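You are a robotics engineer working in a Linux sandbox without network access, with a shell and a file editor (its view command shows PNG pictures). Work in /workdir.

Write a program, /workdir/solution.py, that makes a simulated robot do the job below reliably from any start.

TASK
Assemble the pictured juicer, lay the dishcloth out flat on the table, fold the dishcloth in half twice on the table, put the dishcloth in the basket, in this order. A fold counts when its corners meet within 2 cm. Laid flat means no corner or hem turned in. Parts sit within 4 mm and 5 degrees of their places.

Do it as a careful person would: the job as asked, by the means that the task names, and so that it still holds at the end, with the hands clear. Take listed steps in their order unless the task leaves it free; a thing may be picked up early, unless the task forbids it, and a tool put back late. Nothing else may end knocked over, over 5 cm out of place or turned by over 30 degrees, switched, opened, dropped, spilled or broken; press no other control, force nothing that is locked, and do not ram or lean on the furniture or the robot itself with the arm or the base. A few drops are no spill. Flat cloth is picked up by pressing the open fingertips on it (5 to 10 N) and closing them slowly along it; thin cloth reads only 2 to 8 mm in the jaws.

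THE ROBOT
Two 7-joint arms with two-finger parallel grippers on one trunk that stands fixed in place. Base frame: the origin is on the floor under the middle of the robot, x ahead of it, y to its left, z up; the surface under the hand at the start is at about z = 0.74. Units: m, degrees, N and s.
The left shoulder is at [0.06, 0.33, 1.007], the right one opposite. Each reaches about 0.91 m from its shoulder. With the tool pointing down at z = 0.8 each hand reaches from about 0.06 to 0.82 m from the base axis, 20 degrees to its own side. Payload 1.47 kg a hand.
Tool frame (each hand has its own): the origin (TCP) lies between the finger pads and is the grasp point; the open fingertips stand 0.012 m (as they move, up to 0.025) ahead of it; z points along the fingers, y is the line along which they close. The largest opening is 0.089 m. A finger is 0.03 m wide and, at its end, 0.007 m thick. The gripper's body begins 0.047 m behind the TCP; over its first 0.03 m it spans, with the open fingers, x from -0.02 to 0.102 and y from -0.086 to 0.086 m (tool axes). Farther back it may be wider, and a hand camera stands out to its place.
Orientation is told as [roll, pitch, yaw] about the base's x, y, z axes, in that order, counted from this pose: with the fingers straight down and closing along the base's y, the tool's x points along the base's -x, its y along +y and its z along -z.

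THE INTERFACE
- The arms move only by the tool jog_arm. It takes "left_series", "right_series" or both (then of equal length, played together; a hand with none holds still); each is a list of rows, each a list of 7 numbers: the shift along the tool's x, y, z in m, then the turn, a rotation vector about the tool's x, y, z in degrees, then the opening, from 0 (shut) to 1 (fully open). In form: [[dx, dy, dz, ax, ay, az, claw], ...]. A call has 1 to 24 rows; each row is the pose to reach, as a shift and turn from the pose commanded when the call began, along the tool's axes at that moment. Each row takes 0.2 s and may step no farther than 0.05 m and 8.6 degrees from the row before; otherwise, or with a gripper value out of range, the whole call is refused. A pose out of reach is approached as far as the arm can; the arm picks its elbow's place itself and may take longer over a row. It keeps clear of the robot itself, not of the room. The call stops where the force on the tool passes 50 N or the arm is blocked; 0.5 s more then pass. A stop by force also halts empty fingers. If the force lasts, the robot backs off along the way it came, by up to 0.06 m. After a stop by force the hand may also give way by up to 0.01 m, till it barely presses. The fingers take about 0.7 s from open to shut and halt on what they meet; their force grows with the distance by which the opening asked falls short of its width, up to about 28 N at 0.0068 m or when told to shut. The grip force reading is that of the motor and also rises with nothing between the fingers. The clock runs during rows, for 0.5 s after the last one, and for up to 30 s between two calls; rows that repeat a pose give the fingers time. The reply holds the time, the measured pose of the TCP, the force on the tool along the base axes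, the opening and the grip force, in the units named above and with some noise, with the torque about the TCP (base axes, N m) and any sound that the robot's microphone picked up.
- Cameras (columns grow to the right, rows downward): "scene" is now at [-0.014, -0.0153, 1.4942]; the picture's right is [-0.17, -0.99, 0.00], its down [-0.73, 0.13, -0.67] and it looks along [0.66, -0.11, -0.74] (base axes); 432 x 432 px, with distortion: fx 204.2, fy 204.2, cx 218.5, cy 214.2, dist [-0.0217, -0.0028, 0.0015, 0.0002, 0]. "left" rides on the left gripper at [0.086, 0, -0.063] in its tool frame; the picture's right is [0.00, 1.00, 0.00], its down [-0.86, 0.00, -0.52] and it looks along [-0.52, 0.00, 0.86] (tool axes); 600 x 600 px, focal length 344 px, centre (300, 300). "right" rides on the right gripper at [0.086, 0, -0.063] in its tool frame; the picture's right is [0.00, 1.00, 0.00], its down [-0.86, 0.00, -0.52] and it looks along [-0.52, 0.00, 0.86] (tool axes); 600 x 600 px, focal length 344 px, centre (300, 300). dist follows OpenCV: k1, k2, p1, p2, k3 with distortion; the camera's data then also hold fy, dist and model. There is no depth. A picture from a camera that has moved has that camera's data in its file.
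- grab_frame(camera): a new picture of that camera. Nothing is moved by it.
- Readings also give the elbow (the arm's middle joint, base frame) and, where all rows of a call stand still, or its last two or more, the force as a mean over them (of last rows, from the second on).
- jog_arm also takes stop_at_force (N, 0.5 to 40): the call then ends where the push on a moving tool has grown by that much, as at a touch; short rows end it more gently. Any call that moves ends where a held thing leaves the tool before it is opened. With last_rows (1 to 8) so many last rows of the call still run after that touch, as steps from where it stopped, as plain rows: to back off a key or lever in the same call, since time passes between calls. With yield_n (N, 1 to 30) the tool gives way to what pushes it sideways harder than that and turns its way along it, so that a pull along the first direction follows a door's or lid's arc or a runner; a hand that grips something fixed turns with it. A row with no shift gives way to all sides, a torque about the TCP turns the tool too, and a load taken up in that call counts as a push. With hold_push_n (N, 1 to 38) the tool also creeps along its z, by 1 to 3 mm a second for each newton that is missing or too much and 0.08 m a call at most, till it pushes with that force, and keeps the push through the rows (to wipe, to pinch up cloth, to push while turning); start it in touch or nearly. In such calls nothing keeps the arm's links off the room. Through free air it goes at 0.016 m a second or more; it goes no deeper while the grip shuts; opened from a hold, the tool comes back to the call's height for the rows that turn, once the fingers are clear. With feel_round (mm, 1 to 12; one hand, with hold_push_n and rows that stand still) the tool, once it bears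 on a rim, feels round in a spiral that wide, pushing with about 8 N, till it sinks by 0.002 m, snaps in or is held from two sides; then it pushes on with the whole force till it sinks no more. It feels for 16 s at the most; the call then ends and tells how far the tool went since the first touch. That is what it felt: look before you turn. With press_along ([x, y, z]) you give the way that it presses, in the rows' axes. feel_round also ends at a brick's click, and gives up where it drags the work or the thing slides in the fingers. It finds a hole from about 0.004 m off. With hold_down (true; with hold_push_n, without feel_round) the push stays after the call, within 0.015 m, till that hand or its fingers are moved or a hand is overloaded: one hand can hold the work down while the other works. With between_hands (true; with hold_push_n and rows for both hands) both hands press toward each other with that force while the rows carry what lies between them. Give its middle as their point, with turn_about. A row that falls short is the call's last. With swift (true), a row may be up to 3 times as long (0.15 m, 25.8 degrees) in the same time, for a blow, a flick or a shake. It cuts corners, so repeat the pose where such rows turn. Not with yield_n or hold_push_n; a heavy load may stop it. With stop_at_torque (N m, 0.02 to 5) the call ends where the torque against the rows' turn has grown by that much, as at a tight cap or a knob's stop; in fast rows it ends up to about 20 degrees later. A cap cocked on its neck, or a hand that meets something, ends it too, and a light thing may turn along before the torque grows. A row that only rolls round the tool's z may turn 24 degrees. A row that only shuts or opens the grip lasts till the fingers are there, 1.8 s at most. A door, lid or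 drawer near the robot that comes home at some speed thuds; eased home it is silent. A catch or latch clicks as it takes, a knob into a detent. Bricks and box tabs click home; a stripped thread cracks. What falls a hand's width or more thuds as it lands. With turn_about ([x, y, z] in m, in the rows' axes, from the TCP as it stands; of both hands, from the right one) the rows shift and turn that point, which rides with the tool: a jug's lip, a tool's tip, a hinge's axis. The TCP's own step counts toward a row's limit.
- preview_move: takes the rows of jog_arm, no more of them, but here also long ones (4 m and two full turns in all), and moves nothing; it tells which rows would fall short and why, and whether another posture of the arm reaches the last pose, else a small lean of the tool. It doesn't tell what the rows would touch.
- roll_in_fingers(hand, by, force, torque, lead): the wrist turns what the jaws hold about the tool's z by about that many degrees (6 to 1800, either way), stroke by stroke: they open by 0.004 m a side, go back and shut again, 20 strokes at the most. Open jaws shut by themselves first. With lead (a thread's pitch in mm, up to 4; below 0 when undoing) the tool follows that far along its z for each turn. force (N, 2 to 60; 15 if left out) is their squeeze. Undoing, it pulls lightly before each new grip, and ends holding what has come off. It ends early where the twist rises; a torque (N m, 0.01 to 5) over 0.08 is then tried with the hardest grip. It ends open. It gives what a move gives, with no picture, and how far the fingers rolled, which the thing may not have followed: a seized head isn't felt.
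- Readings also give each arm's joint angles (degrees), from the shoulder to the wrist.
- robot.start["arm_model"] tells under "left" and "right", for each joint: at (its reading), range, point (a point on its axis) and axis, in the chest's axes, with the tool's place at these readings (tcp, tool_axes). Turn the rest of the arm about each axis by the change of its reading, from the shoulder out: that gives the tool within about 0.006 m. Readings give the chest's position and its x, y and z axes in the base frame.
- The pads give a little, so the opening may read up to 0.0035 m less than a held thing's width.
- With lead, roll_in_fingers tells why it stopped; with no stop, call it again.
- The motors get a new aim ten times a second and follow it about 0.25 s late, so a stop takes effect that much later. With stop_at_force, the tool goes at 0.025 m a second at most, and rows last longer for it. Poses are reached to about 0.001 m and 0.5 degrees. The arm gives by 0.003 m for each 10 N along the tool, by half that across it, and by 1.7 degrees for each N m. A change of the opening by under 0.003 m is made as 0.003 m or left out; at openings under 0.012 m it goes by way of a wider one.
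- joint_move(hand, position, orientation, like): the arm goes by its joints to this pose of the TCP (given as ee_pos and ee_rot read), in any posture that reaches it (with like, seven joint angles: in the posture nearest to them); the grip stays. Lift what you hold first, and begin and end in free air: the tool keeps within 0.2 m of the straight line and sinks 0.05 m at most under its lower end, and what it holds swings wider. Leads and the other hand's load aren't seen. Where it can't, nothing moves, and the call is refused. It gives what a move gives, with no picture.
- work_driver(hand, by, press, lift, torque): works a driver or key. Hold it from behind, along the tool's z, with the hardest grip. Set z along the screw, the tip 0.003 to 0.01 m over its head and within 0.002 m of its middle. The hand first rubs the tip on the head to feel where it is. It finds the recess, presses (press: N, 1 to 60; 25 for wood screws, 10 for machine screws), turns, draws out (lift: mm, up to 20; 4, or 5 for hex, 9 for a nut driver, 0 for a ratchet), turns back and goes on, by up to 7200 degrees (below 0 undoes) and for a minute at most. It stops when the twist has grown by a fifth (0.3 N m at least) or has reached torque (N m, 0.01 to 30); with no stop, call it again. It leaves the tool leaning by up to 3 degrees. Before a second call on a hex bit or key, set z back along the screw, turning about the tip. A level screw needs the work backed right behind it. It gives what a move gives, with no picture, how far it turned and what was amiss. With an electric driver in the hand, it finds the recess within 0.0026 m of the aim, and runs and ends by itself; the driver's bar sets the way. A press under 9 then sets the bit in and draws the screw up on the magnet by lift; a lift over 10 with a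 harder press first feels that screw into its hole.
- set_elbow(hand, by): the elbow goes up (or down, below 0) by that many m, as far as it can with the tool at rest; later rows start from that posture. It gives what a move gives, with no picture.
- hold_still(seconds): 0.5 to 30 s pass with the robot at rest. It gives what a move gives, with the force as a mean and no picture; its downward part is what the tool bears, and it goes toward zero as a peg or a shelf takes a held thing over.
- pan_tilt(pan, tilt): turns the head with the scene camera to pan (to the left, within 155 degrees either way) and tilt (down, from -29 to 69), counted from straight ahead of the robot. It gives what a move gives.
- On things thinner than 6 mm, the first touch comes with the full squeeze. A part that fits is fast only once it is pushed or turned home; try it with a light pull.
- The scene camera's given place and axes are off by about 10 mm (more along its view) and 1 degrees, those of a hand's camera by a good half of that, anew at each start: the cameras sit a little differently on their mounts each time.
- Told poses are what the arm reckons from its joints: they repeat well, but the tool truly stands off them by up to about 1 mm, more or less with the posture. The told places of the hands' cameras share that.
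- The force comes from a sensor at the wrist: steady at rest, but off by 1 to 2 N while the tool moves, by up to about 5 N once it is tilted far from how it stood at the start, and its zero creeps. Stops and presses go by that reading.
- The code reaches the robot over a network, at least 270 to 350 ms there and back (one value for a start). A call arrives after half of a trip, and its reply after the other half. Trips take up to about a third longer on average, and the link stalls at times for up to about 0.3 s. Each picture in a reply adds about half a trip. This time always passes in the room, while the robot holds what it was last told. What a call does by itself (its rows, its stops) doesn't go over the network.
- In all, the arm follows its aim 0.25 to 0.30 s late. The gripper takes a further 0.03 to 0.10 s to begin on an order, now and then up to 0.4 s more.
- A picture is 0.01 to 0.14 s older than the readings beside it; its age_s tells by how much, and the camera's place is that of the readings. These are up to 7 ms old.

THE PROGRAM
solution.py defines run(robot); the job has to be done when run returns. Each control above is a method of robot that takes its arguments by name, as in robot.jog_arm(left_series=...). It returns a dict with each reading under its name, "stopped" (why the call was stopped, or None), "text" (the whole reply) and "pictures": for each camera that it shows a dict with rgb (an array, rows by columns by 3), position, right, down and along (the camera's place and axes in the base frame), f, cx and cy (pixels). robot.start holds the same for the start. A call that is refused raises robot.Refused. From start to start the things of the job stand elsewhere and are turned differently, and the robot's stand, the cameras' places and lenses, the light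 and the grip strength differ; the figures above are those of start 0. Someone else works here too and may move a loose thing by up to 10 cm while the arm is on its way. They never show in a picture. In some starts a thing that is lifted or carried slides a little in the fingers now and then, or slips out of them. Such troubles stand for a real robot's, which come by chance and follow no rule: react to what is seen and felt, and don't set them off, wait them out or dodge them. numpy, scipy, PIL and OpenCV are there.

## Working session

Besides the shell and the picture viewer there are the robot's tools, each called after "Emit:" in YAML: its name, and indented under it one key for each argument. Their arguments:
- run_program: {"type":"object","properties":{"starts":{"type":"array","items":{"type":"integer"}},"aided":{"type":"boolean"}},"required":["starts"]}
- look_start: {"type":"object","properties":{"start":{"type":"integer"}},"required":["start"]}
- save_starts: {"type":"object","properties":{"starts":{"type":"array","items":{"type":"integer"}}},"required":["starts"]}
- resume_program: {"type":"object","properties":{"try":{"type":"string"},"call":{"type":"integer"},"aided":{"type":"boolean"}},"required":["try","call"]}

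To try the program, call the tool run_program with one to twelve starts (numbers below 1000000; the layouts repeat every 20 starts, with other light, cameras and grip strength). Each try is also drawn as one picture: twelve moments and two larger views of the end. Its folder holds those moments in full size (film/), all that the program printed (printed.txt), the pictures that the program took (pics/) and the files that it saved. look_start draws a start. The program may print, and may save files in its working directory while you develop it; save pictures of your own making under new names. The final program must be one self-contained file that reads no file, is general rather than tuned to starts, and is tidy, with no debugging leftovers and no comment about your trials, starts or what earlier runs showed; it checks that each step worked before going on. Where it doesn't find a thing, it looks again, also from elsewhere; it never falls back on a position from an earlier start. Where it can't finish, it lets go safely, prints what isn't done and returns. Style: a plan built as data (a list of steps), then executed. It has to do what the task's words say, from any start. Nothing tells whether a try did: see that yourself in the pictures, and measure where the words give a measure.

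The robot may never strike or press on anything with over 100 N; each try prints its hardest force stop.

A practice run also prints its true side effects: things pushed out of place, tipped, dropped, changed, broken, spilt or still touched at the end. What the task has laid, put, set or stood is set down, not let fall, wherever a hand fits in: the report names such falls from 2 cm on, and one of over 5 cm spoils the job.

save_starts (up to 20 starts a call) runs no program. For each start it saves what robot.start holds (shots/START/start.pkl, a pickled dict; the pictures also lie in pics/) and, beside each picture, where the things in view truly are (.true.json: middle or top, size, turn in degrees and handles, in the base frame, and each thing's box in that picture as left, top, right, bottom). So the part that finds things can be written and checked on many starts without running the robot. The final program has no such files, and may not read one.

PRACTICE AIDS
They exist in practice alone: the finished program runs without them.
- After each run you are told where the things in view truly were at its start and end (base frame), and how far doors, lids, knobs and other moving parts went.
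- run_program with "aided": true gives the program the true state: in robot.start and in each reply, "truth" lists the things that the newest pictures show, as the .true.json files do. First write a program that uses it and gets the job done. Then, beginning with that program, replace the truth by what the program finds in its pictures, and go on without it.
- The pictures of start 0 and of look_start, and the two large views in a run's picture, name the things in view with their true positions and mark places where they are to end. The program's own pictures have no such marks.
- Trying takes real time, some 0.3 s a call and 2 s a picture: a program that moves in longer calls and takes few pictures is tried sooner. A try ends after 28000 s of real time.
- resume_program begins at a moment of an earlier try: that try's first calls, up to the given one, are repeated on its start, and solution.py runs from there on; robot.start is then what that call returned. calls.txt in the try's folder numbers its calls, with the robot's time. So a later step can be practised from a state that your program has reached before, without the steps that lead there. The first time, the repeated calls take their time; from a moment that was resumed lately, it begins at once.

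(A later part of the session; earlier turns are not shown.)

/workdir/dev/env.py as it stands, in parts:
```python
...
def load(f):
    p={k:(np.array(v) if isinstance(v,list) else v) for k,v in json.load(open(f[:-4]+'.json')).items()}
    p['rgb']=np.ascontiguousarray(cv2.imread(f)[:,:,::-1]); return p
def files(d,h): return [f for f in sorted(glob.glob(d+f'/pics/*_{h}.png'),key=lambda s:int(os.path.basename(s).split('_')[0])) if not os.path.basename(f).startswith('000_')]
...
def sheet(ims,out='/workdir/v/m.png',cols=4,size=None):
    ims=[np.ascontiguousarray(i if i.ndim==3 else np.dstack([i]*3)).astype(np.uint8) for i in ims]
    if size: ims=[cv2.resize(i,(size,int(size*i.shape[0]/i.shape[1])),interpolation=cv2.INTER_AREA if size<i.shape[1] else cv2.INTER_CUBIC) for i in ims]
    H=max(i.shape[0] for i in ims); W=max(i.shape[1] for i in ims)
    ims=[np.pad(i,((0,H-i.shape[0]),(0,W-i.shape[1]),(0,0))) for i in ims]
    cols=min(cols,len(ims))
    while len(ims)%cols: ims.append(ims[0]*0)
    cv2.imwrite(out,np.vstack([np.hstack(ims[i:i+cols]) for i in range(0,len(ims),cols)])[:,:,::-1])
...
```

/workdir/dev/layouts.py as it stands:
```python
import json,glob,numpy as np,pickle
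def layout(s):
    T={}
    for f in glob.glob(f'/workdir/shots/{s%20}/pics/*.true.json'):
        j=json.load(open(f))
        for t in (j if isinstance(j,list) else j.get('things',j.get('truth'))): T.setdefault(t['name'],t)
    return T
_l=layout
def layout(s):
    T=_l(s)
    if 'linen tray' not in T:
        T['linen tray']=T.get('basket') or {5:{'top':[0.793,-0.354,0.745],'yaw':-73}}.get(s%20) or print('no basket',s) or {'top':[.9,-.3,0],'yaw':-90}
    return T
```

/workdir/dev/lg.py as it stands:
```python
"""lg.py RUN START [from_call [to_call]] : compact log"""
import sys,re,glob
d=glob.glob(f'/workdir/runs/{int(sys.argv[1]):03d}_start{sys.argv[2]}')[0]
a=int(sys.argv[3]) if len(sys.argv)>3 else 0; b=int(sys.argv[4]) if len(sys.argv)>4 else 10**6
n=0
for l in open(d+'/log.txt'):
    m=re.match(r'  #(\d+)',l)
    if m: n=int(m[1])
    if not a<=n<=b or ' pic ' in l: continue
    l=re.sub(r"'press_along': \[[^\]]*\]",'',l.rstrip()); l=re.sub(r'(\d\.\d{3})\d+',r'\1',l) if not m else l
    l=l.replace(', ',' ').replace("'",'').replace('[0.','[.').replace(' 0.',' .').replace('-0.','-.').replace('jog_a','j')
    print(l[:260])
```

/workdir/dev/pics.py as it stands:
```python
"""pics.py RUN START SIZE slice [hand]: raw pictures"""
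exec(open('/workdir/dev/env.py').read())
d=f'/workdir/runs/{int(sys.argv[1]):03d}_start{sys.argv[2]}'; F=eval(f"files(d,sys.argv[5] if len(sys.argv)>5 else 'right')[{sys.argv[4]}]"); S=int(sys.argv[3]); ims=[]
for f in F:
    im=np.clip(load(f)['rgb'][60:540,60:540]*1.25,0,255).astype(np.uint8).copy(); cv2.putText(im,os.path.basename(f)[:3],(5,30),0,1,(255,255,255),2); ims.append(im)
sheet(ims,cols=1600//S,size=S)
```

```bash
cd /workdir; python3 dev/lg.py 48 64 40 52 | cut -c1-200; python3 dev/lg.py 47 55 37 52 | cut -c1-200; python3 dev/lg.py 48 63 40 58 | cut -c1-200; python3 - <<'E'
exec(open('/workdir/dev/env.py').read())
ims=[]
for d,sl in (('048_start64',slice(8,10)),('047_start55',slice(7,9)),('048_start63',slice(8,9)),('048_start60',slice(8,9)),('048_start66',slice(8,9)),('048_start62',slice(8,9))):
    F=files('/workdir/runs/'+d,'right')
    ims+=[np.clip(load(f)['rgb'][100:500,100:500]*1.25,0,255).astype(np.uint8) for f in F[sl]]
sheet(ims,cols=4,size=400)
E
```

```text
look (OUT area .047 whole 1 size .297 .234 [(0.317 -.338 .37) (0.562 -.325 .46) (0.584 -.302 .41) (0.573 -.208 .17) (0.549 -.155 .45) (0.329 -.1 .81) (0.276 -.181 .11)] (CLOTH [[.542 -.156 .741] [.561
side .363 [ .328 -.099] 0 [ .548 -.155] 0
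  #41 91.4 joint 0  r [.5382 -.1706 1.0232] [1.9 .3 179.5] F[.0 -.6 -.3] w0.0888
  #42 93.7 j 6  r [.5381 -.1705 .8431] [2.0 -.3 179.5] F[-.3 -.3 .0] w0.0415
below right [ .548 -.155] (([ .548 -.154]) (0.56)) (CLOTH [[.542 -.156 .741] [.561 -.325 .741] [.343 -.262 .741] [.327 -.099 .741]] .42 .799)
  #44 96.3 j 5  r [.5377 -.1698 .7758] [2.1 -.3 -179.4] F[-.4 .0 .5] w0.0415
  #45 101.3 j 21 {hold_push_n: 8} r [.5392 -.1883 .7693] [1.8 .2 -179.5] F[.04 1.89 7.16] w0.0
  #46 102.6 j 2  r [.5375 -.1905 .7737] [2.0 .0 -179.6] F[-.1 .2 .0] w0.0
pinched [(right .0)] (CLOTH [[.576 -.168 .741] [.559 -.329 .741] [.344 -.262 .741] [.327 -.099 .741]] .43 .799)
  #47 104.7 j 4  r [.5377 -.1904 .7739] [2.0 .0 -179.6] F[-.28 .0 -.04] w0.042
  #48 106.0 j 2  r [.5378 -.1697 .8421] [2.0 .1 -179.6] F[.1 -.3 -.3] w0.042
below right [ .548 -.154] None (CLOTH [[.58 -.192 .741] [.545 -.339 .741] [.345 -.264 .741] [.324 -.097 .741]] .47 .773)
SLIP the right hand has not got hold of the dishcloth
  #50 108.9 j 3  l [.3007 .5502 1.1197] [.1 .0 179.9] F[.17 -.03 -.45] w0.0888
  #51 110.1 joint 0  l [.3008 .5501 1.1197] [.1 .0 179.9] F[.2 .1 -.5] w0.0888
  #52 111.5 j 3  r [.5379 -.1695 .8418] [2.0 .0 -179.6] F[-.29 -.22 .19] w0.042
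look (OUT area .042 whole 1 size .298 .218 [(0.354 -.321 .32) (0.572 -.413 .44) (0.603 -.399 .37) (0.635 -.316 .15) (0.628 -.25 .73) (0.442 -.123 .84) (0.344 -.228 .31)] (CLOTH [[.625 -.249 .741] [.57
side .612 [ .442  -.123] 0 [ .627 -.250] 0
  #38 86.7 joint 0  r [.6153 -.263 1.023] [2.1 -.2 172.6] F[.1 -.3 -.3] w0.0888
  #39 88.8 j 6  r [.6152 -.2633 .8436] [2.0 -.1 172.6] F[.2 -.2 -.3] w0.0416
below right [ .627 -.250] (([ .626 -.251]) (0.37)) (CLOTH [[.625 -.249 .741] [.574 -.412 .741] [.396 -.264 .743] [.439 -.12 .741]] .39 .801)
  #41 91.4 j 5  r [.612 -.2618 .7753] [2.2 -.3 161.4] F[.1 .1 -.1] w0.0416
  #42 96.5 j 21 {hold_push_n: 8} r [.6065 -.2795 .769] [1.5 .3 161.8] F[1.48 1.85 7.08] w0.0
  #43 97.8 j 2  r [.6049 -.2815 .7722] [1.8 .0 161.7] F[.2 -.3 -.5] w0.0
pinched [(right .0)] (CLOTH [[.649 -.248 .741] [.572 -.414 .741] [.401 -.265 .741] [.439 -.12 .741]] .41 .8)
  #44 99.9 j 4  r [.6051 -.2816 .7724] [1.8 .0 161.7] F[.13 -.17 -.53] w0.0424
  #45 101.3 j 2  r [.6109 -.2615 .8403] [1.8 .1 161.7] F[.2 -.6 -.8] w0.0424
below right [ .626 -.251] (([ .653  -.266]) (0.82)) (CLOTH [[.653 -.267 .741] [.562 -.419 .741] [.403 -.265 .741] [.438 -.119 .741]] .42 .801)
  #47 103.8 j 5  r [.6321 -.2784 .7726] [2.0 -.1 147.4] F[.3 -.1 -.2] w0.0424
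  #48 108.9 j 21 {hold_push_n: 8} r [.6229 -.2937 .7684] [1.8 .0 147.3] F[1.44 1.05 7.07] w0.0
  #49 110.2 j 2  r [.6208 -.2959 .7723] [2.2 -.1 147.3] F[.5 -.3 -.4] w0.0
pinched [(right .0)] (CLOTH [[.654 -.266 .741] [.562 -.419 .741] [.403 -.265 .741] [.438 -.119 .741]] .42 .801)
  #50 112.4 j 4  r [.6209 -.296 .7724] [2.2 -.1 147.3] F[.41 -.34 -.43] w0.042
  #51 113.7 j 2  r [.6315 -.278 .8402] [2.1 .0 147.3] F[.3 -.5 -.4] w0.042
SLIP the right hand has not got hold of the dishcloth
  #52 115.3 j 3  l [.3001 .5499 1.1199] [.1 -.1 179.9] F[-.01 .19 .22] w0.0888
look (OUT area .047 whole 1 size .304 .208 [(0.307 -.362 .51) (0.399 -.401 .06) (0.58 -.407 .47) (0.601 -.265 .33) (0.383 -.167 .89) (0.302 -.279 .3)] (CLOTH [[.603 -.265 .741] [.547 -.415 .741] [.363
side .289 [ .383 -.167] 0 [ .600 -.265] 0
  #41 91.7 joint 0  r [.5893 -.2789 1.0228] [2.1 .1 178.8] F[-.3 -.4 .1] w0.0887
  #42 94.5 j 6  r [.5894 -.28 .8444] [2.1 .2 178.8] F[-.3 .4 .2] w0.0425
below right [ .600 -.265] (([ .601 -.265]) (0.36)) (CLOTH [[.603 -.265 .741] [.547 -.415 .741] [.363 -.303 .744] [.382 -.164 .741]] .42 .797)
  #44 97.1 j 5  r [.5884 -.2787 .7761] [2.1 .0 169.8] F[-.3 -.3 .6] w0.0425
  #45 102.2 j 21 {hold_push_n: 8} r [.5856 -.2965 .768] [1.6 .1 170.1] F[-.49 1.59 8.57] w0.0027
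  #46 103.5 j 2  r [.5843 -.2992 .7732] [1.9 .0 170.1] F[.1 -.4 -.2] w0.0027
pinched [(right .002)] (CLOTH [[.596 -.301 .756] [.545 -.416 .741] [.365 -.303 .743] [.373 -.162 .741]] .42 .784)
  #47 105.3 j 4  r [.5843 -.3124 .7903] [-29.7 -5.2 171.3] F[.8 .1 .7] w0.0027
  #48 111.7 j 24  l [.3848 -.1857 .9738] [1.9 .1 145.7] F[-.1 .0 -.1] w0.0425
  #49 113.6 j 4  l [.3845 -.1856 .8447] [1.9 .0 145.6] F[.0 .1 -.1] w0.0425
below left [ .383 -.167] (([ .389  -.164]) (0.87)) (CLOTH [[.596 -.306 .774] [.544 -.417 .741] [.367 -.304 .742] [.387 -.163 .741]] .41 .795)
  #51 116.0 j 5  l [.3906 -.183 .7767] [1.9 .0 147.8] F[.0 -.2 .1] w0.0425
  #52 121.1 j 21 {hold_push_n: 8} l [.3821 -.2011 .7657] [2.2 .3 147.6] F[1.33 1.78 8.55] w0.0025
  #53 123.2 j 2  l [.3796 -.2006 .7732] [2.1 -.1 147.5] F[-.1 -.1 -.1] w0.0025
pinched [(left .002)] (CLOTH [[.596 -.306 .774] [.544 -.417 .741] [.367 -.304 .743] [.368 -.194 .749]] .39 .795)
  #54 127.5 j 17  l [.3663 -.1845 1.1487] [27.8 11.9 158.8] F[-.24 -.08 .13] w0.0025 r [.5592 -.2996 1.1502] [-31.6 1.3 155.3] F[.64 .02 .44] w0.0027
  #55 128.9 hold_ 0 {seconds: .5} l [.3663 -.1845 1.1487] [27.8 11.9 158.8] F[-.08 -.12 -.24] w0.0025
hung .218 -.385 (CLOTH [[.575 -.296 1.136] [.611 -.236 .836] [.369 -.219 .766] [.355 -.192 1.125]] .11 1.148)
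  #56 130.9 j 11 {stop_at_force: 3} l [.3493 -.1777 1.1495] [26.9 11.6 158.8] F[.4 -.8 -.4] w0.0025 r [.5764 -.3064 1.1497] [-31.7 1.2 155.3] F[-.3 .5 .3] w0.0027 STOP stopped in row 3 (left hand): fo
  #57 132.2 hold_ 0 {seconds: .5} l [.3498 -.1777 1.149] [26.9 11.6 158.8] F[.53 -.51 -.17] w0.0025
stretched .255 .793 (CLOTH [[.591 -.304 1.136] [.627 -.261 .833] [.37 -.216 .765] [.338 -.184 1.125]] .11 1.145)
  #58 133.6 j 9 {stop_at_force: 3} l [.3483 -.1775 1.1498] [26.4 11.4 158.7] F[1.2 -1.1 -.1] w0.0025 r [.5777 -.3076 1.1493] [-31.7 1.2 155.3] F[-.6 .9 .3] w0.0027 STOP stopped in row 2 (left hand): f
```

View /workdir/v/m.png

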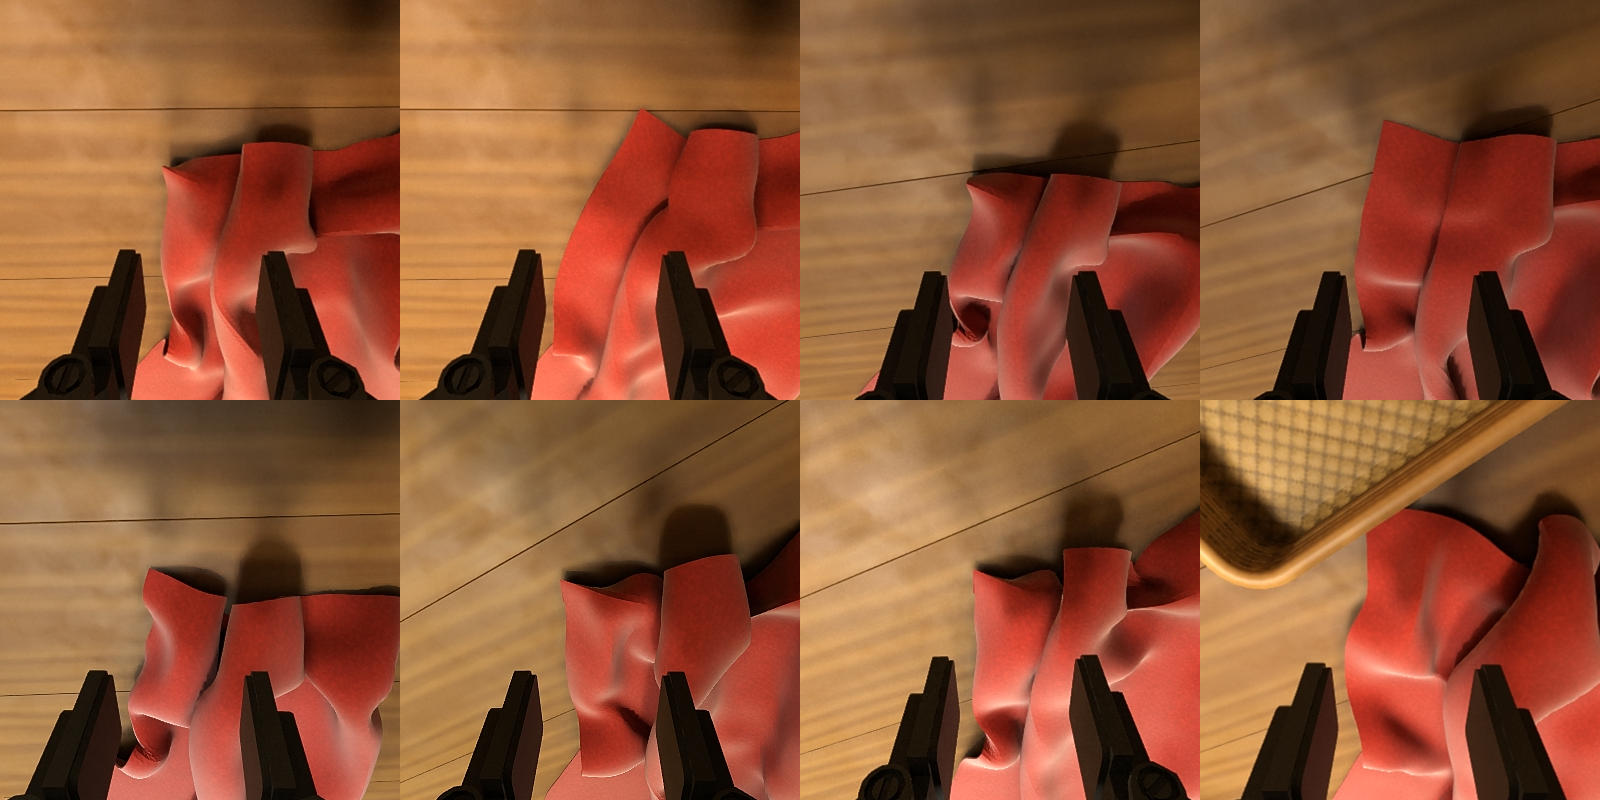

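```bash
cd /workdir; python3 dev/lg.py 48 76 186 228 | grep -v joint | cut -c1-210; python3 dev/pics.py 48 76 260 -18:
```

```text
look (OUT area .057 whole 1 size .398 .149 [(0.34 -.599 .72) (0.723 -.6 .76) (0.726 -.452 .65) (0.331 -.454 .81)] (CLOTH [[.727 -.459 .741] [.334 -.453 .741] [.331 -.453 .742] [.721 -.453 .744]] .51 .749))
rect [-.002 -.009  .001  .001] -.003 .004 [(0.81) (0.72) (0.76) (0.65)]
  #188 435.5 j 15  r [.429 -.5235 .8465] [.0 .1 89.7] F[.1 .1 -.3] w0.0501
shows 250 1.0
  #190 437.7 j 4  r [.4286 -.5238 .7747] [.0 .0 89.7] F[.0 -.4 -.2] w0.0501
  #191 440.6 j 10 {hold_push_n: 4} r [.4287 -.5238 .765] [-.1 .0 89.7] F[-.5 -.1 1.82] w0.0504
  #192 443.0 j 8 {hold_push_n: 4} r [.4056 -.5237 .765] [-.3 .1 89.8] F[.8 -.8 2.9] w0.0501
  #193 444.4 j 2  r [.4032 -.5234 .8226] [-.1 .1 89.7] F[.0 .2 -.2] w0.0501
slid (CLOTH [[.706 -.456 .741] [.315 -.452 .731] [.312 -.452 .731] [.699 -.449 .744]] .51 .748)
jut [ .703 -.525] [ .309 -.523]
  #194 448.6 j 12  r [.2964 -.5231 .8075] [-45.2 .0 89.6] F[-.2 .0 -1.1] w0.0852
  #196 452.9 j 15  r [.3502 -.5232 .7776] [-45.1 .0 89.6] F[-.3 .0 -.6] w0.0852
  #197 456.4 j 13  r [.3149 -.5247 .7624] [-46.1 .4 89.7] F[2.5 .52 11.64] w0.0027
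scooped .002 (CLOTH [[.702 -.455 .741] [.308 -.457 .746] [.306 -.455 .748] [.696 -.449 .744]] .5 .763)
  #199 462.5 j 24  r [.5946 -.5277 .8625] [.0 .0 89.7] F[-.6 -.3 -.2] w0.0027
  #200 465.3 j 10  r [.6899 -.5287 .7745] [12.0 1.0 89.9] F[.2 -.1 .9] w0.0027
over (CLOTH [[.702 -.454 .741] [.645 -.5 .784] [.714 -.463 .759] [.696 -.448 .745]] .25 .784)
  #202 468.8 j 7  r [.7056 -.5279 .7732] [11.9 1.0 89.9] F[-.4 .0 .0] w0.042  right hand OOR: row 6 (row 6: the arm is stretched; short by .005 m and .0 degrees)
  #203 470.2 j 3  r [.7034 -.5279 .8234] [11.5 1.1 89.9] F[-.1 -.4 .2] w0.0321  right hand OOR: row 3 (row 3: the arm is stretched; short by .01 m and .0 degrees)
released (CLOTH [[.702 -.455 .741] [.712 -.456 .745] [.716 -.457 .744] [.696 -.448 .742]] .27 .76)
  #205 473.6 j 9  r [.5853 -.4913 1.0992] [11.4 1.1 89.9] F[-.5 -.3 .5] w0.0321
  #207 478.7 j 3  r [.5585 -.6045 1.0997] [-.1 16.0 179.9] F[-.16 -.47 -.09] w0.0888
look (OUT area .030 whole 1 size .203 .153 [(0.714 -.602 .87) (0.715 -.457 .42) (0.516 -.452 .62) (0.514 -.601 .56)] (CLOTH [[.702 -.455 .741] [.712 -.456 .745] [.716 -.457 .744] [.696 -.448 .742]] .27 .76))
rect [ .001  .002 -.002  .001] -.007 .002 [(0.62) (0.56) (0.87) (0.42)]
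STEP put the dishcloth in the basket
  #211 483.1 j 2  r [.6562 -.4448 1.0891] [-.1 .2 -179.8] F[-.1 .0 .1] w0.0888
basket .889 Basket(centre=([ .841 -.242]) yaw=-81)
  #216 494.4 j 22  r [.6111 -.5269 .8468] [.0 .1 90.4] F[-.2 -.9 .4] w0.0495
shows 280 1.0
  #218 496.5 j 4  r [.6111 -.526 .7747] [-.1 .1 90.4] F[-.1 -.1 .3] w0.0495
  #219 499.4 j 10 {hold_push_n: 4} r [.6113 -.5263 .7666] [-.1 .1 90.4] F[-.9 -.36 2.32] w0.0501
  #220 505.1 j 24 {hold_push_n: 4} r [.4054 -.5284 .7664] [-.3 .1 90.5] F[1.1 -.2 3.9] w0.0501
  #221 506.4 j 2  r [.404 -.5282 .824] [-.1 .1 90.4] F[-.1 -.2 -.1] w0.0495
slid (CLOTH [[.497 -.457 .741] [.506 -.459 .744] [.511 -.46 .744] [.491 -.451 .742]] .27 .754)
jut [ .509 -.527 ] [ .309  -.528]
  #222 509.9 j 12  r [.2967 -.5281 .8081] [-45.3 .0 90.6] F[-.4 -.2 .1] w0.0852
  #224 514.2 j 15  r [.3509 -.5284 .7784] [-45.1 .1 90.5] F[-.3 -.5 -.5] w0.0852
  #225 517.8 j 13  r [.3128 -.5286 .7591] [-45.3 -.1 90.5] F[1.42 .12 5.91] w0.0141
scooped .014 (CLOTH [[.489 -.459 .741] [.497 -.461 .744] [.503 -.462 .744] [.484 -.453 .742]] .26 .761)
basket way 18
  #227 524.0 j 24  r [.4587 -.5284 .9892] [-3.8 -.1 90.5] F[-.5 -.3 -.5] w0.0135
  #228 529.1 j 21  r [.7766 -.4281 1.0082] [.1 18.1 170.8] F[.12 -.36 -.34] w0.006
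over (CLOTH [[.749 -.443 .805] [.762 -.416 .807] [.759 -.417 .799] [.752 -.423 .805]] .07 1.022)
```

View /workdir/v/m.png

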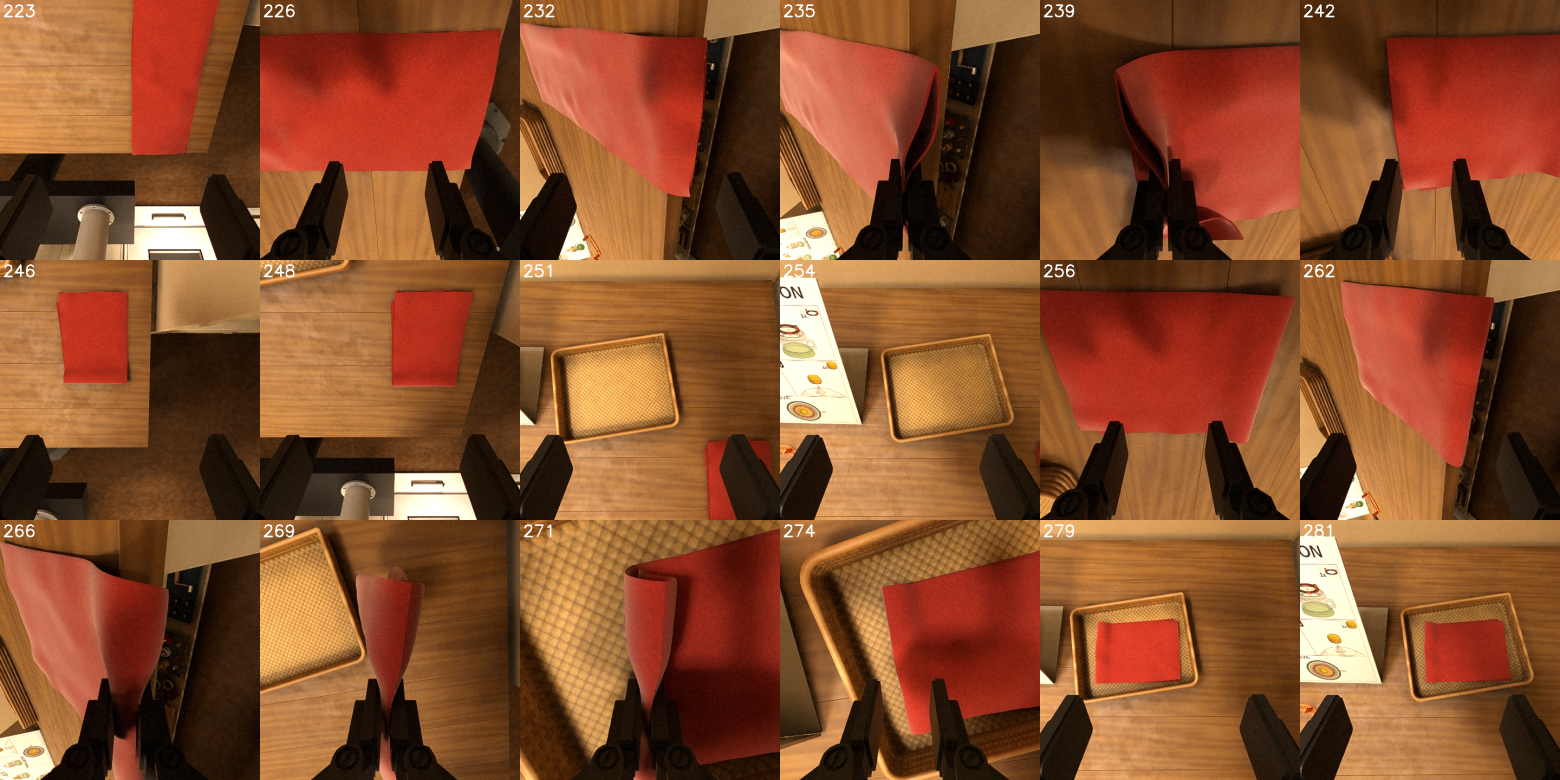

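```bash
cd /workdir; cat dev/f2.py; python3 dev/f2.py 47; grep -h "released\|^over\|scooped" runs/048_start65/log.txt | tail -6 | cut -c1-200;  grep -h "released\|^over\|scooped" runs/048_start79/log.txt | tail -6 | cut -c1-200; python3 dev/pics.py 48 65 260 -12:
```

```text
"""corner offsets (along the packet toward its crease, across toward its open side, up) from the mean, layer by layer from the bottom of the table's stack"""
import sys,re,glob,ast,numpy as np,pickle
def cloth(l):
    m=re.search(r"\('CLOTH', (\[\[.*?\]\]), ([\d.]+), ([\d.]+)\)",l)
    return m and np.array(ast.literal_eval(m[1]))
I=lambda v:re.sub(r' +',' ',str(np.round(1000*np.array(v)).astype(int))).replace('[ ','[')
for d in sorted(glob.glob(f'/workdir/runs/{int(sys.argv[1]):03d}_start*')):
    L=open(d+'/log.txt').read().split('\n'); s=[i for i,l in enumerate(L) if l.startswith('STEP put')]
    if not s: continue
    s=s[-1]; c=cloth(next(l for l in L[s::-1] if l.startswith('look'))); o=np.argsort(c[:,2]); out=[]
    f=lambda c,u:' '.join(I(np.r_[(p-c.mean(0))[:2]@np.array([u,[u[1],-u[0]]]).T]) for p in c[o])
    out.append('F2 '+f(c,np.array([-1,0])))
    for l in L[s:]:
        if l.startswith('basket Basket') or re.match(r'basket [\d.]+ ',l): yaw=np.radians(float(re.search(r'yaw=(-?\d+)',l)[1])+180)
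        if l.startswith('basket way'): out.append('pitch '+l.split()[2])
        if l.startswith('scooped'): out.append('sc '+f(cloth(l),np.array([-1,0])))
        if l.startswith('released'): out.append('IN '+f(cloth(l),np.array([np.cos(yaw),np.sin(yaw)]))+' z'+I(cloth(l)[o,2]-.745))
    print(d[-2:],' | '.join(out))
51 F2 [1 1] [4 3] [-4 -2] [1 -2] | sc [-2 1] [2 3] [-5 -2] [5 -2] | pitch 6 | IN [-4 0] [-2 -2] [-3 3] [9 -1] z[8 7 3 1]
52 F2 [1 -1] [-1 1] [2 1] [-1 -1] | sc [-1 0] [-2 0] [3 0] [1 -1] | pitch 15 | IN [-5 3] [-5 2] [0 4] [11 -8] z[12 2 1 1]
53 F2 [-56 5] [-50 9] [61 -8] [46 -5] | sc [-57 5] [-51 9] [62 -9] [48 -5] | pitch 15 | IN [-11 -2] [-16 5] [23 -7] [4 3] z[2 1 1 1]
55 F2 [3 0] [2 3] [-3 1] [-1 -4] | sc [0 -1] [0 3] [-4 1] [3 -3] | pitch 24 | IN [-3 -1] [-2 -2] [-6 4] [11 -1] z[10 2 1 1]
57 F2 [4 1] [2 -1] [-3 1] [-5 -1] | sc [2 1] [0 -1] [-1 1] [-2 -1] | pitch 15 | IN [-3 3] [-3 2] [-1 1] [8 -6] z[14 3 2 1]
58 F2 [2 -3] [0 2] [-1 1] [-2 1] | sc [0 -3] [-2 2] [0 1] [1 1] | pitch 15 | IN [-6 5] [-5 0] [0 3] [11 -8] z[12 2 1 1]
scooped 0.0036 ('CLOTH', [[0.555, -0.46, 0.745], [0.16, -0.466, 0.752], [0.157, -0.467, 0.74], [0.553, -0.46, 0.741]], 0.52, 0.757)
over ('CLOTH', [[0.557, -0.459, 0.745], [0.555, -0.465, 0.759], [0.53, -0.471, 0.78], [0.555, -0.46, 0.741]], 0.25, 0.78)
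released ('CLOTH', [[0.556, -0.459, 0.743], [0.559, -0.463, 0.743], [0.561, -0.465, 0.745], [0.554, -0.46, 0.741]], 0.26, 0.76)
scooped 0.0068 ('CLOTH', [[0.348, -0.465, 0.743], [0.349, -0.469, 0.744], [0.346, -0.47, 0.75], [0.346, -0.465, 0.741]], 0.26, 0.763)
over ('CLOTH', [[0.76, -0.542, 0.798], [0.761, -0.539, 0.801], [0.739, -0.524, 0.809], [0.761, -0.555, 0.8]], 0.07, 1.023)
released ('CLOTH', [[0.735, -0.473, 0.747], [0.737, -0.468, 0.746], [0.72, -0.457, 0.746], [0.737, -0.473, 0.757]], 0.26, 0.767)
scooped 0.0039 ('CLOTH', [[0.603, -0.461, 0.746], [0.208, -0.465, 0.756], [0.207, -0.463, 0.748], [0.603, -0.458, 0.741]], 0.52, 0.758)
over ('CLOTH', [[0.605, -0.46, 0.744], [0.612, -0.466, 0.761], [0.57, -0.468, 0.776], [0.605, -0.457, 0.741]], 0.25, 0.776)
released ('CLOTH', [[0.604, -0.46, 0.743], [0.616, -0.464, 0.743], [0.615, -0.465, 0.745], [0.605, -0.457, 0.741]], 0.27, 0.762)
scooped 0.0059 ('CLOTH', [[0.393, -0.465, 0.743], [0.402, -0.469, 0.743], [0.397, -0.469, 0.745], [0.393, -0.462, 0.741]], 0.27, 0.764)
over ('CLOTH', [[0.592, -0.369, 0.796], [0.591, -0.362, 0.792], [0.583, -0.357, 0.801], [0.585, -0.391, 0.797]], 0.06, 0.998)
released ('CLOTH', [[0.615, -0.281, 0.75], [0.615, -0.282, 0.748], [0.612, -0.272, 0.746], [0.614, -0.281, 0.76]], 0.26, 0.764)
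```

View /workdir/v/m.png

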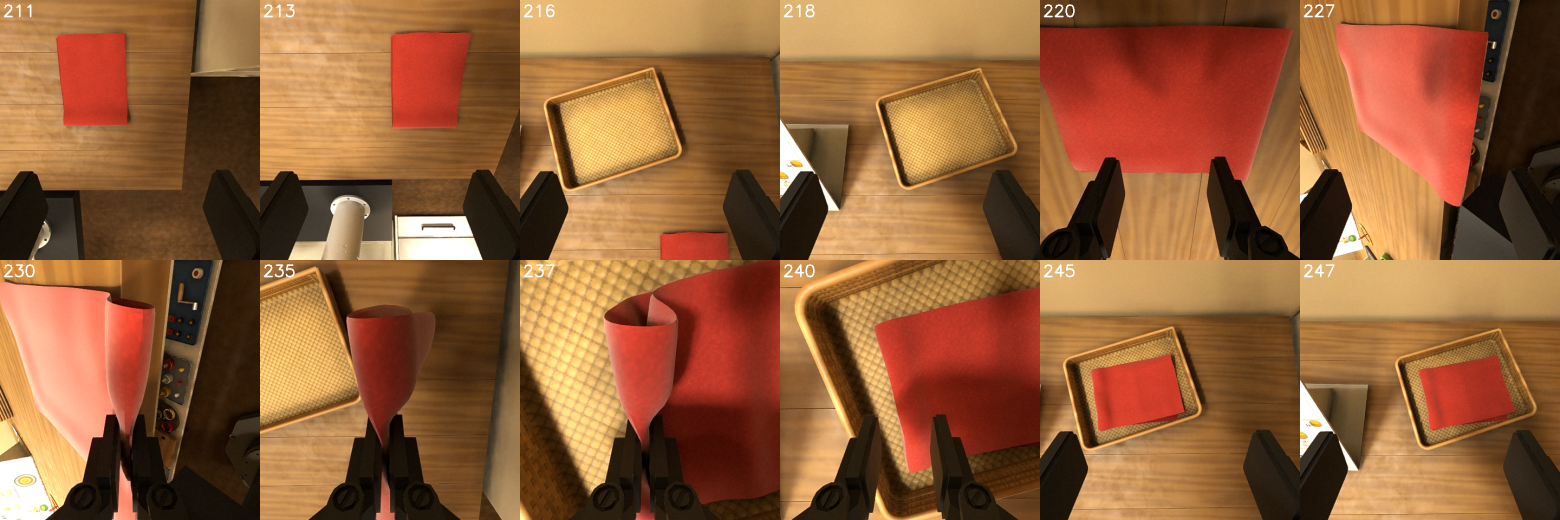

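```bash
cd /workdir; python3 dev/lg.py 48 66 242 262 | grep -E "look|ridge|released|pinched|rect" | cut -c1-250; cp -r src dev/src_048; cat dev/ed.py; python3 dev/layouts.py 2>/dev/null | head -24
```

```text
look (OUT area .114 whole 1 size .399 .297 [(0.299 -.544 .74) (0.593 -.546 .71) (0.59 -.163 .73) (0.295 -.153 .89)] (CLOTH [[.297 -.151 .747] [.302 -.542 .755] [.594 -.546 .742] [.587 -.165 .755]] .98 .755))
rect [-.005  -.000 -.013  .000] -.008 .003 [(0.89) (0.74) (0.71) (0.73)]
pinched [(right .002) (left .002)] (CLOTH [[.315 -.151 .747] [.321 -.545 .753] [.572 -.551 .741] [.567 -.161 .755]] .88 .767)
ridge (CLOTH [[.293 -.152 .762] [.307 -.544 .762] [.333 -.551 .756] [.34 -.17 .759]] .12 .903)
ridge (CLOTH [[.343 -.155 .753] [.355 -.543 .757] [.36 -.551 .742] [.358 -.167 .741]] .48 .77)
released (CLOTH [[.344 -.154 .755] [.355 -.543 .756] [.357 -.549 .742] [.358 -.167 .741]] .51 .757)
look (OUT area .057 whole 1 size .400 .149 [(0.35 -.548 .56) (0.494 -.544 .78) (0.486 -.146 .75) (0.341 -.155 .67)] (CLOTH [[.344 -.154 .755] [.355 -.543 .756] [.357 -.549 .742] [.358 -.167 .741]] .51 .757))
rect [-.002 -.003  .002 -.001] -.004 .002 [(0.67) (0.56) (0.78) (0.75)]
class Ed:
    def __init__(s,f): s.f='/workdir/'+f; s.s=open(s.f).read()
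    def between(s,a,b):
        assert s.s.count(a)==1,(s.s.count(a),a); i=s.s.index(a); return s.s[i:s.s.index(b,i)] if b else s.s[i:]
    def rep(s,old,new):
        assert s.s.count(old)==1,(s.s.count(old),old[:70]); s.s=s.s.replace(old,new); open(s.f,'w').write(s.s)
    def cut(s,a,b,new): s.rep(s.between(a,b),new)
```

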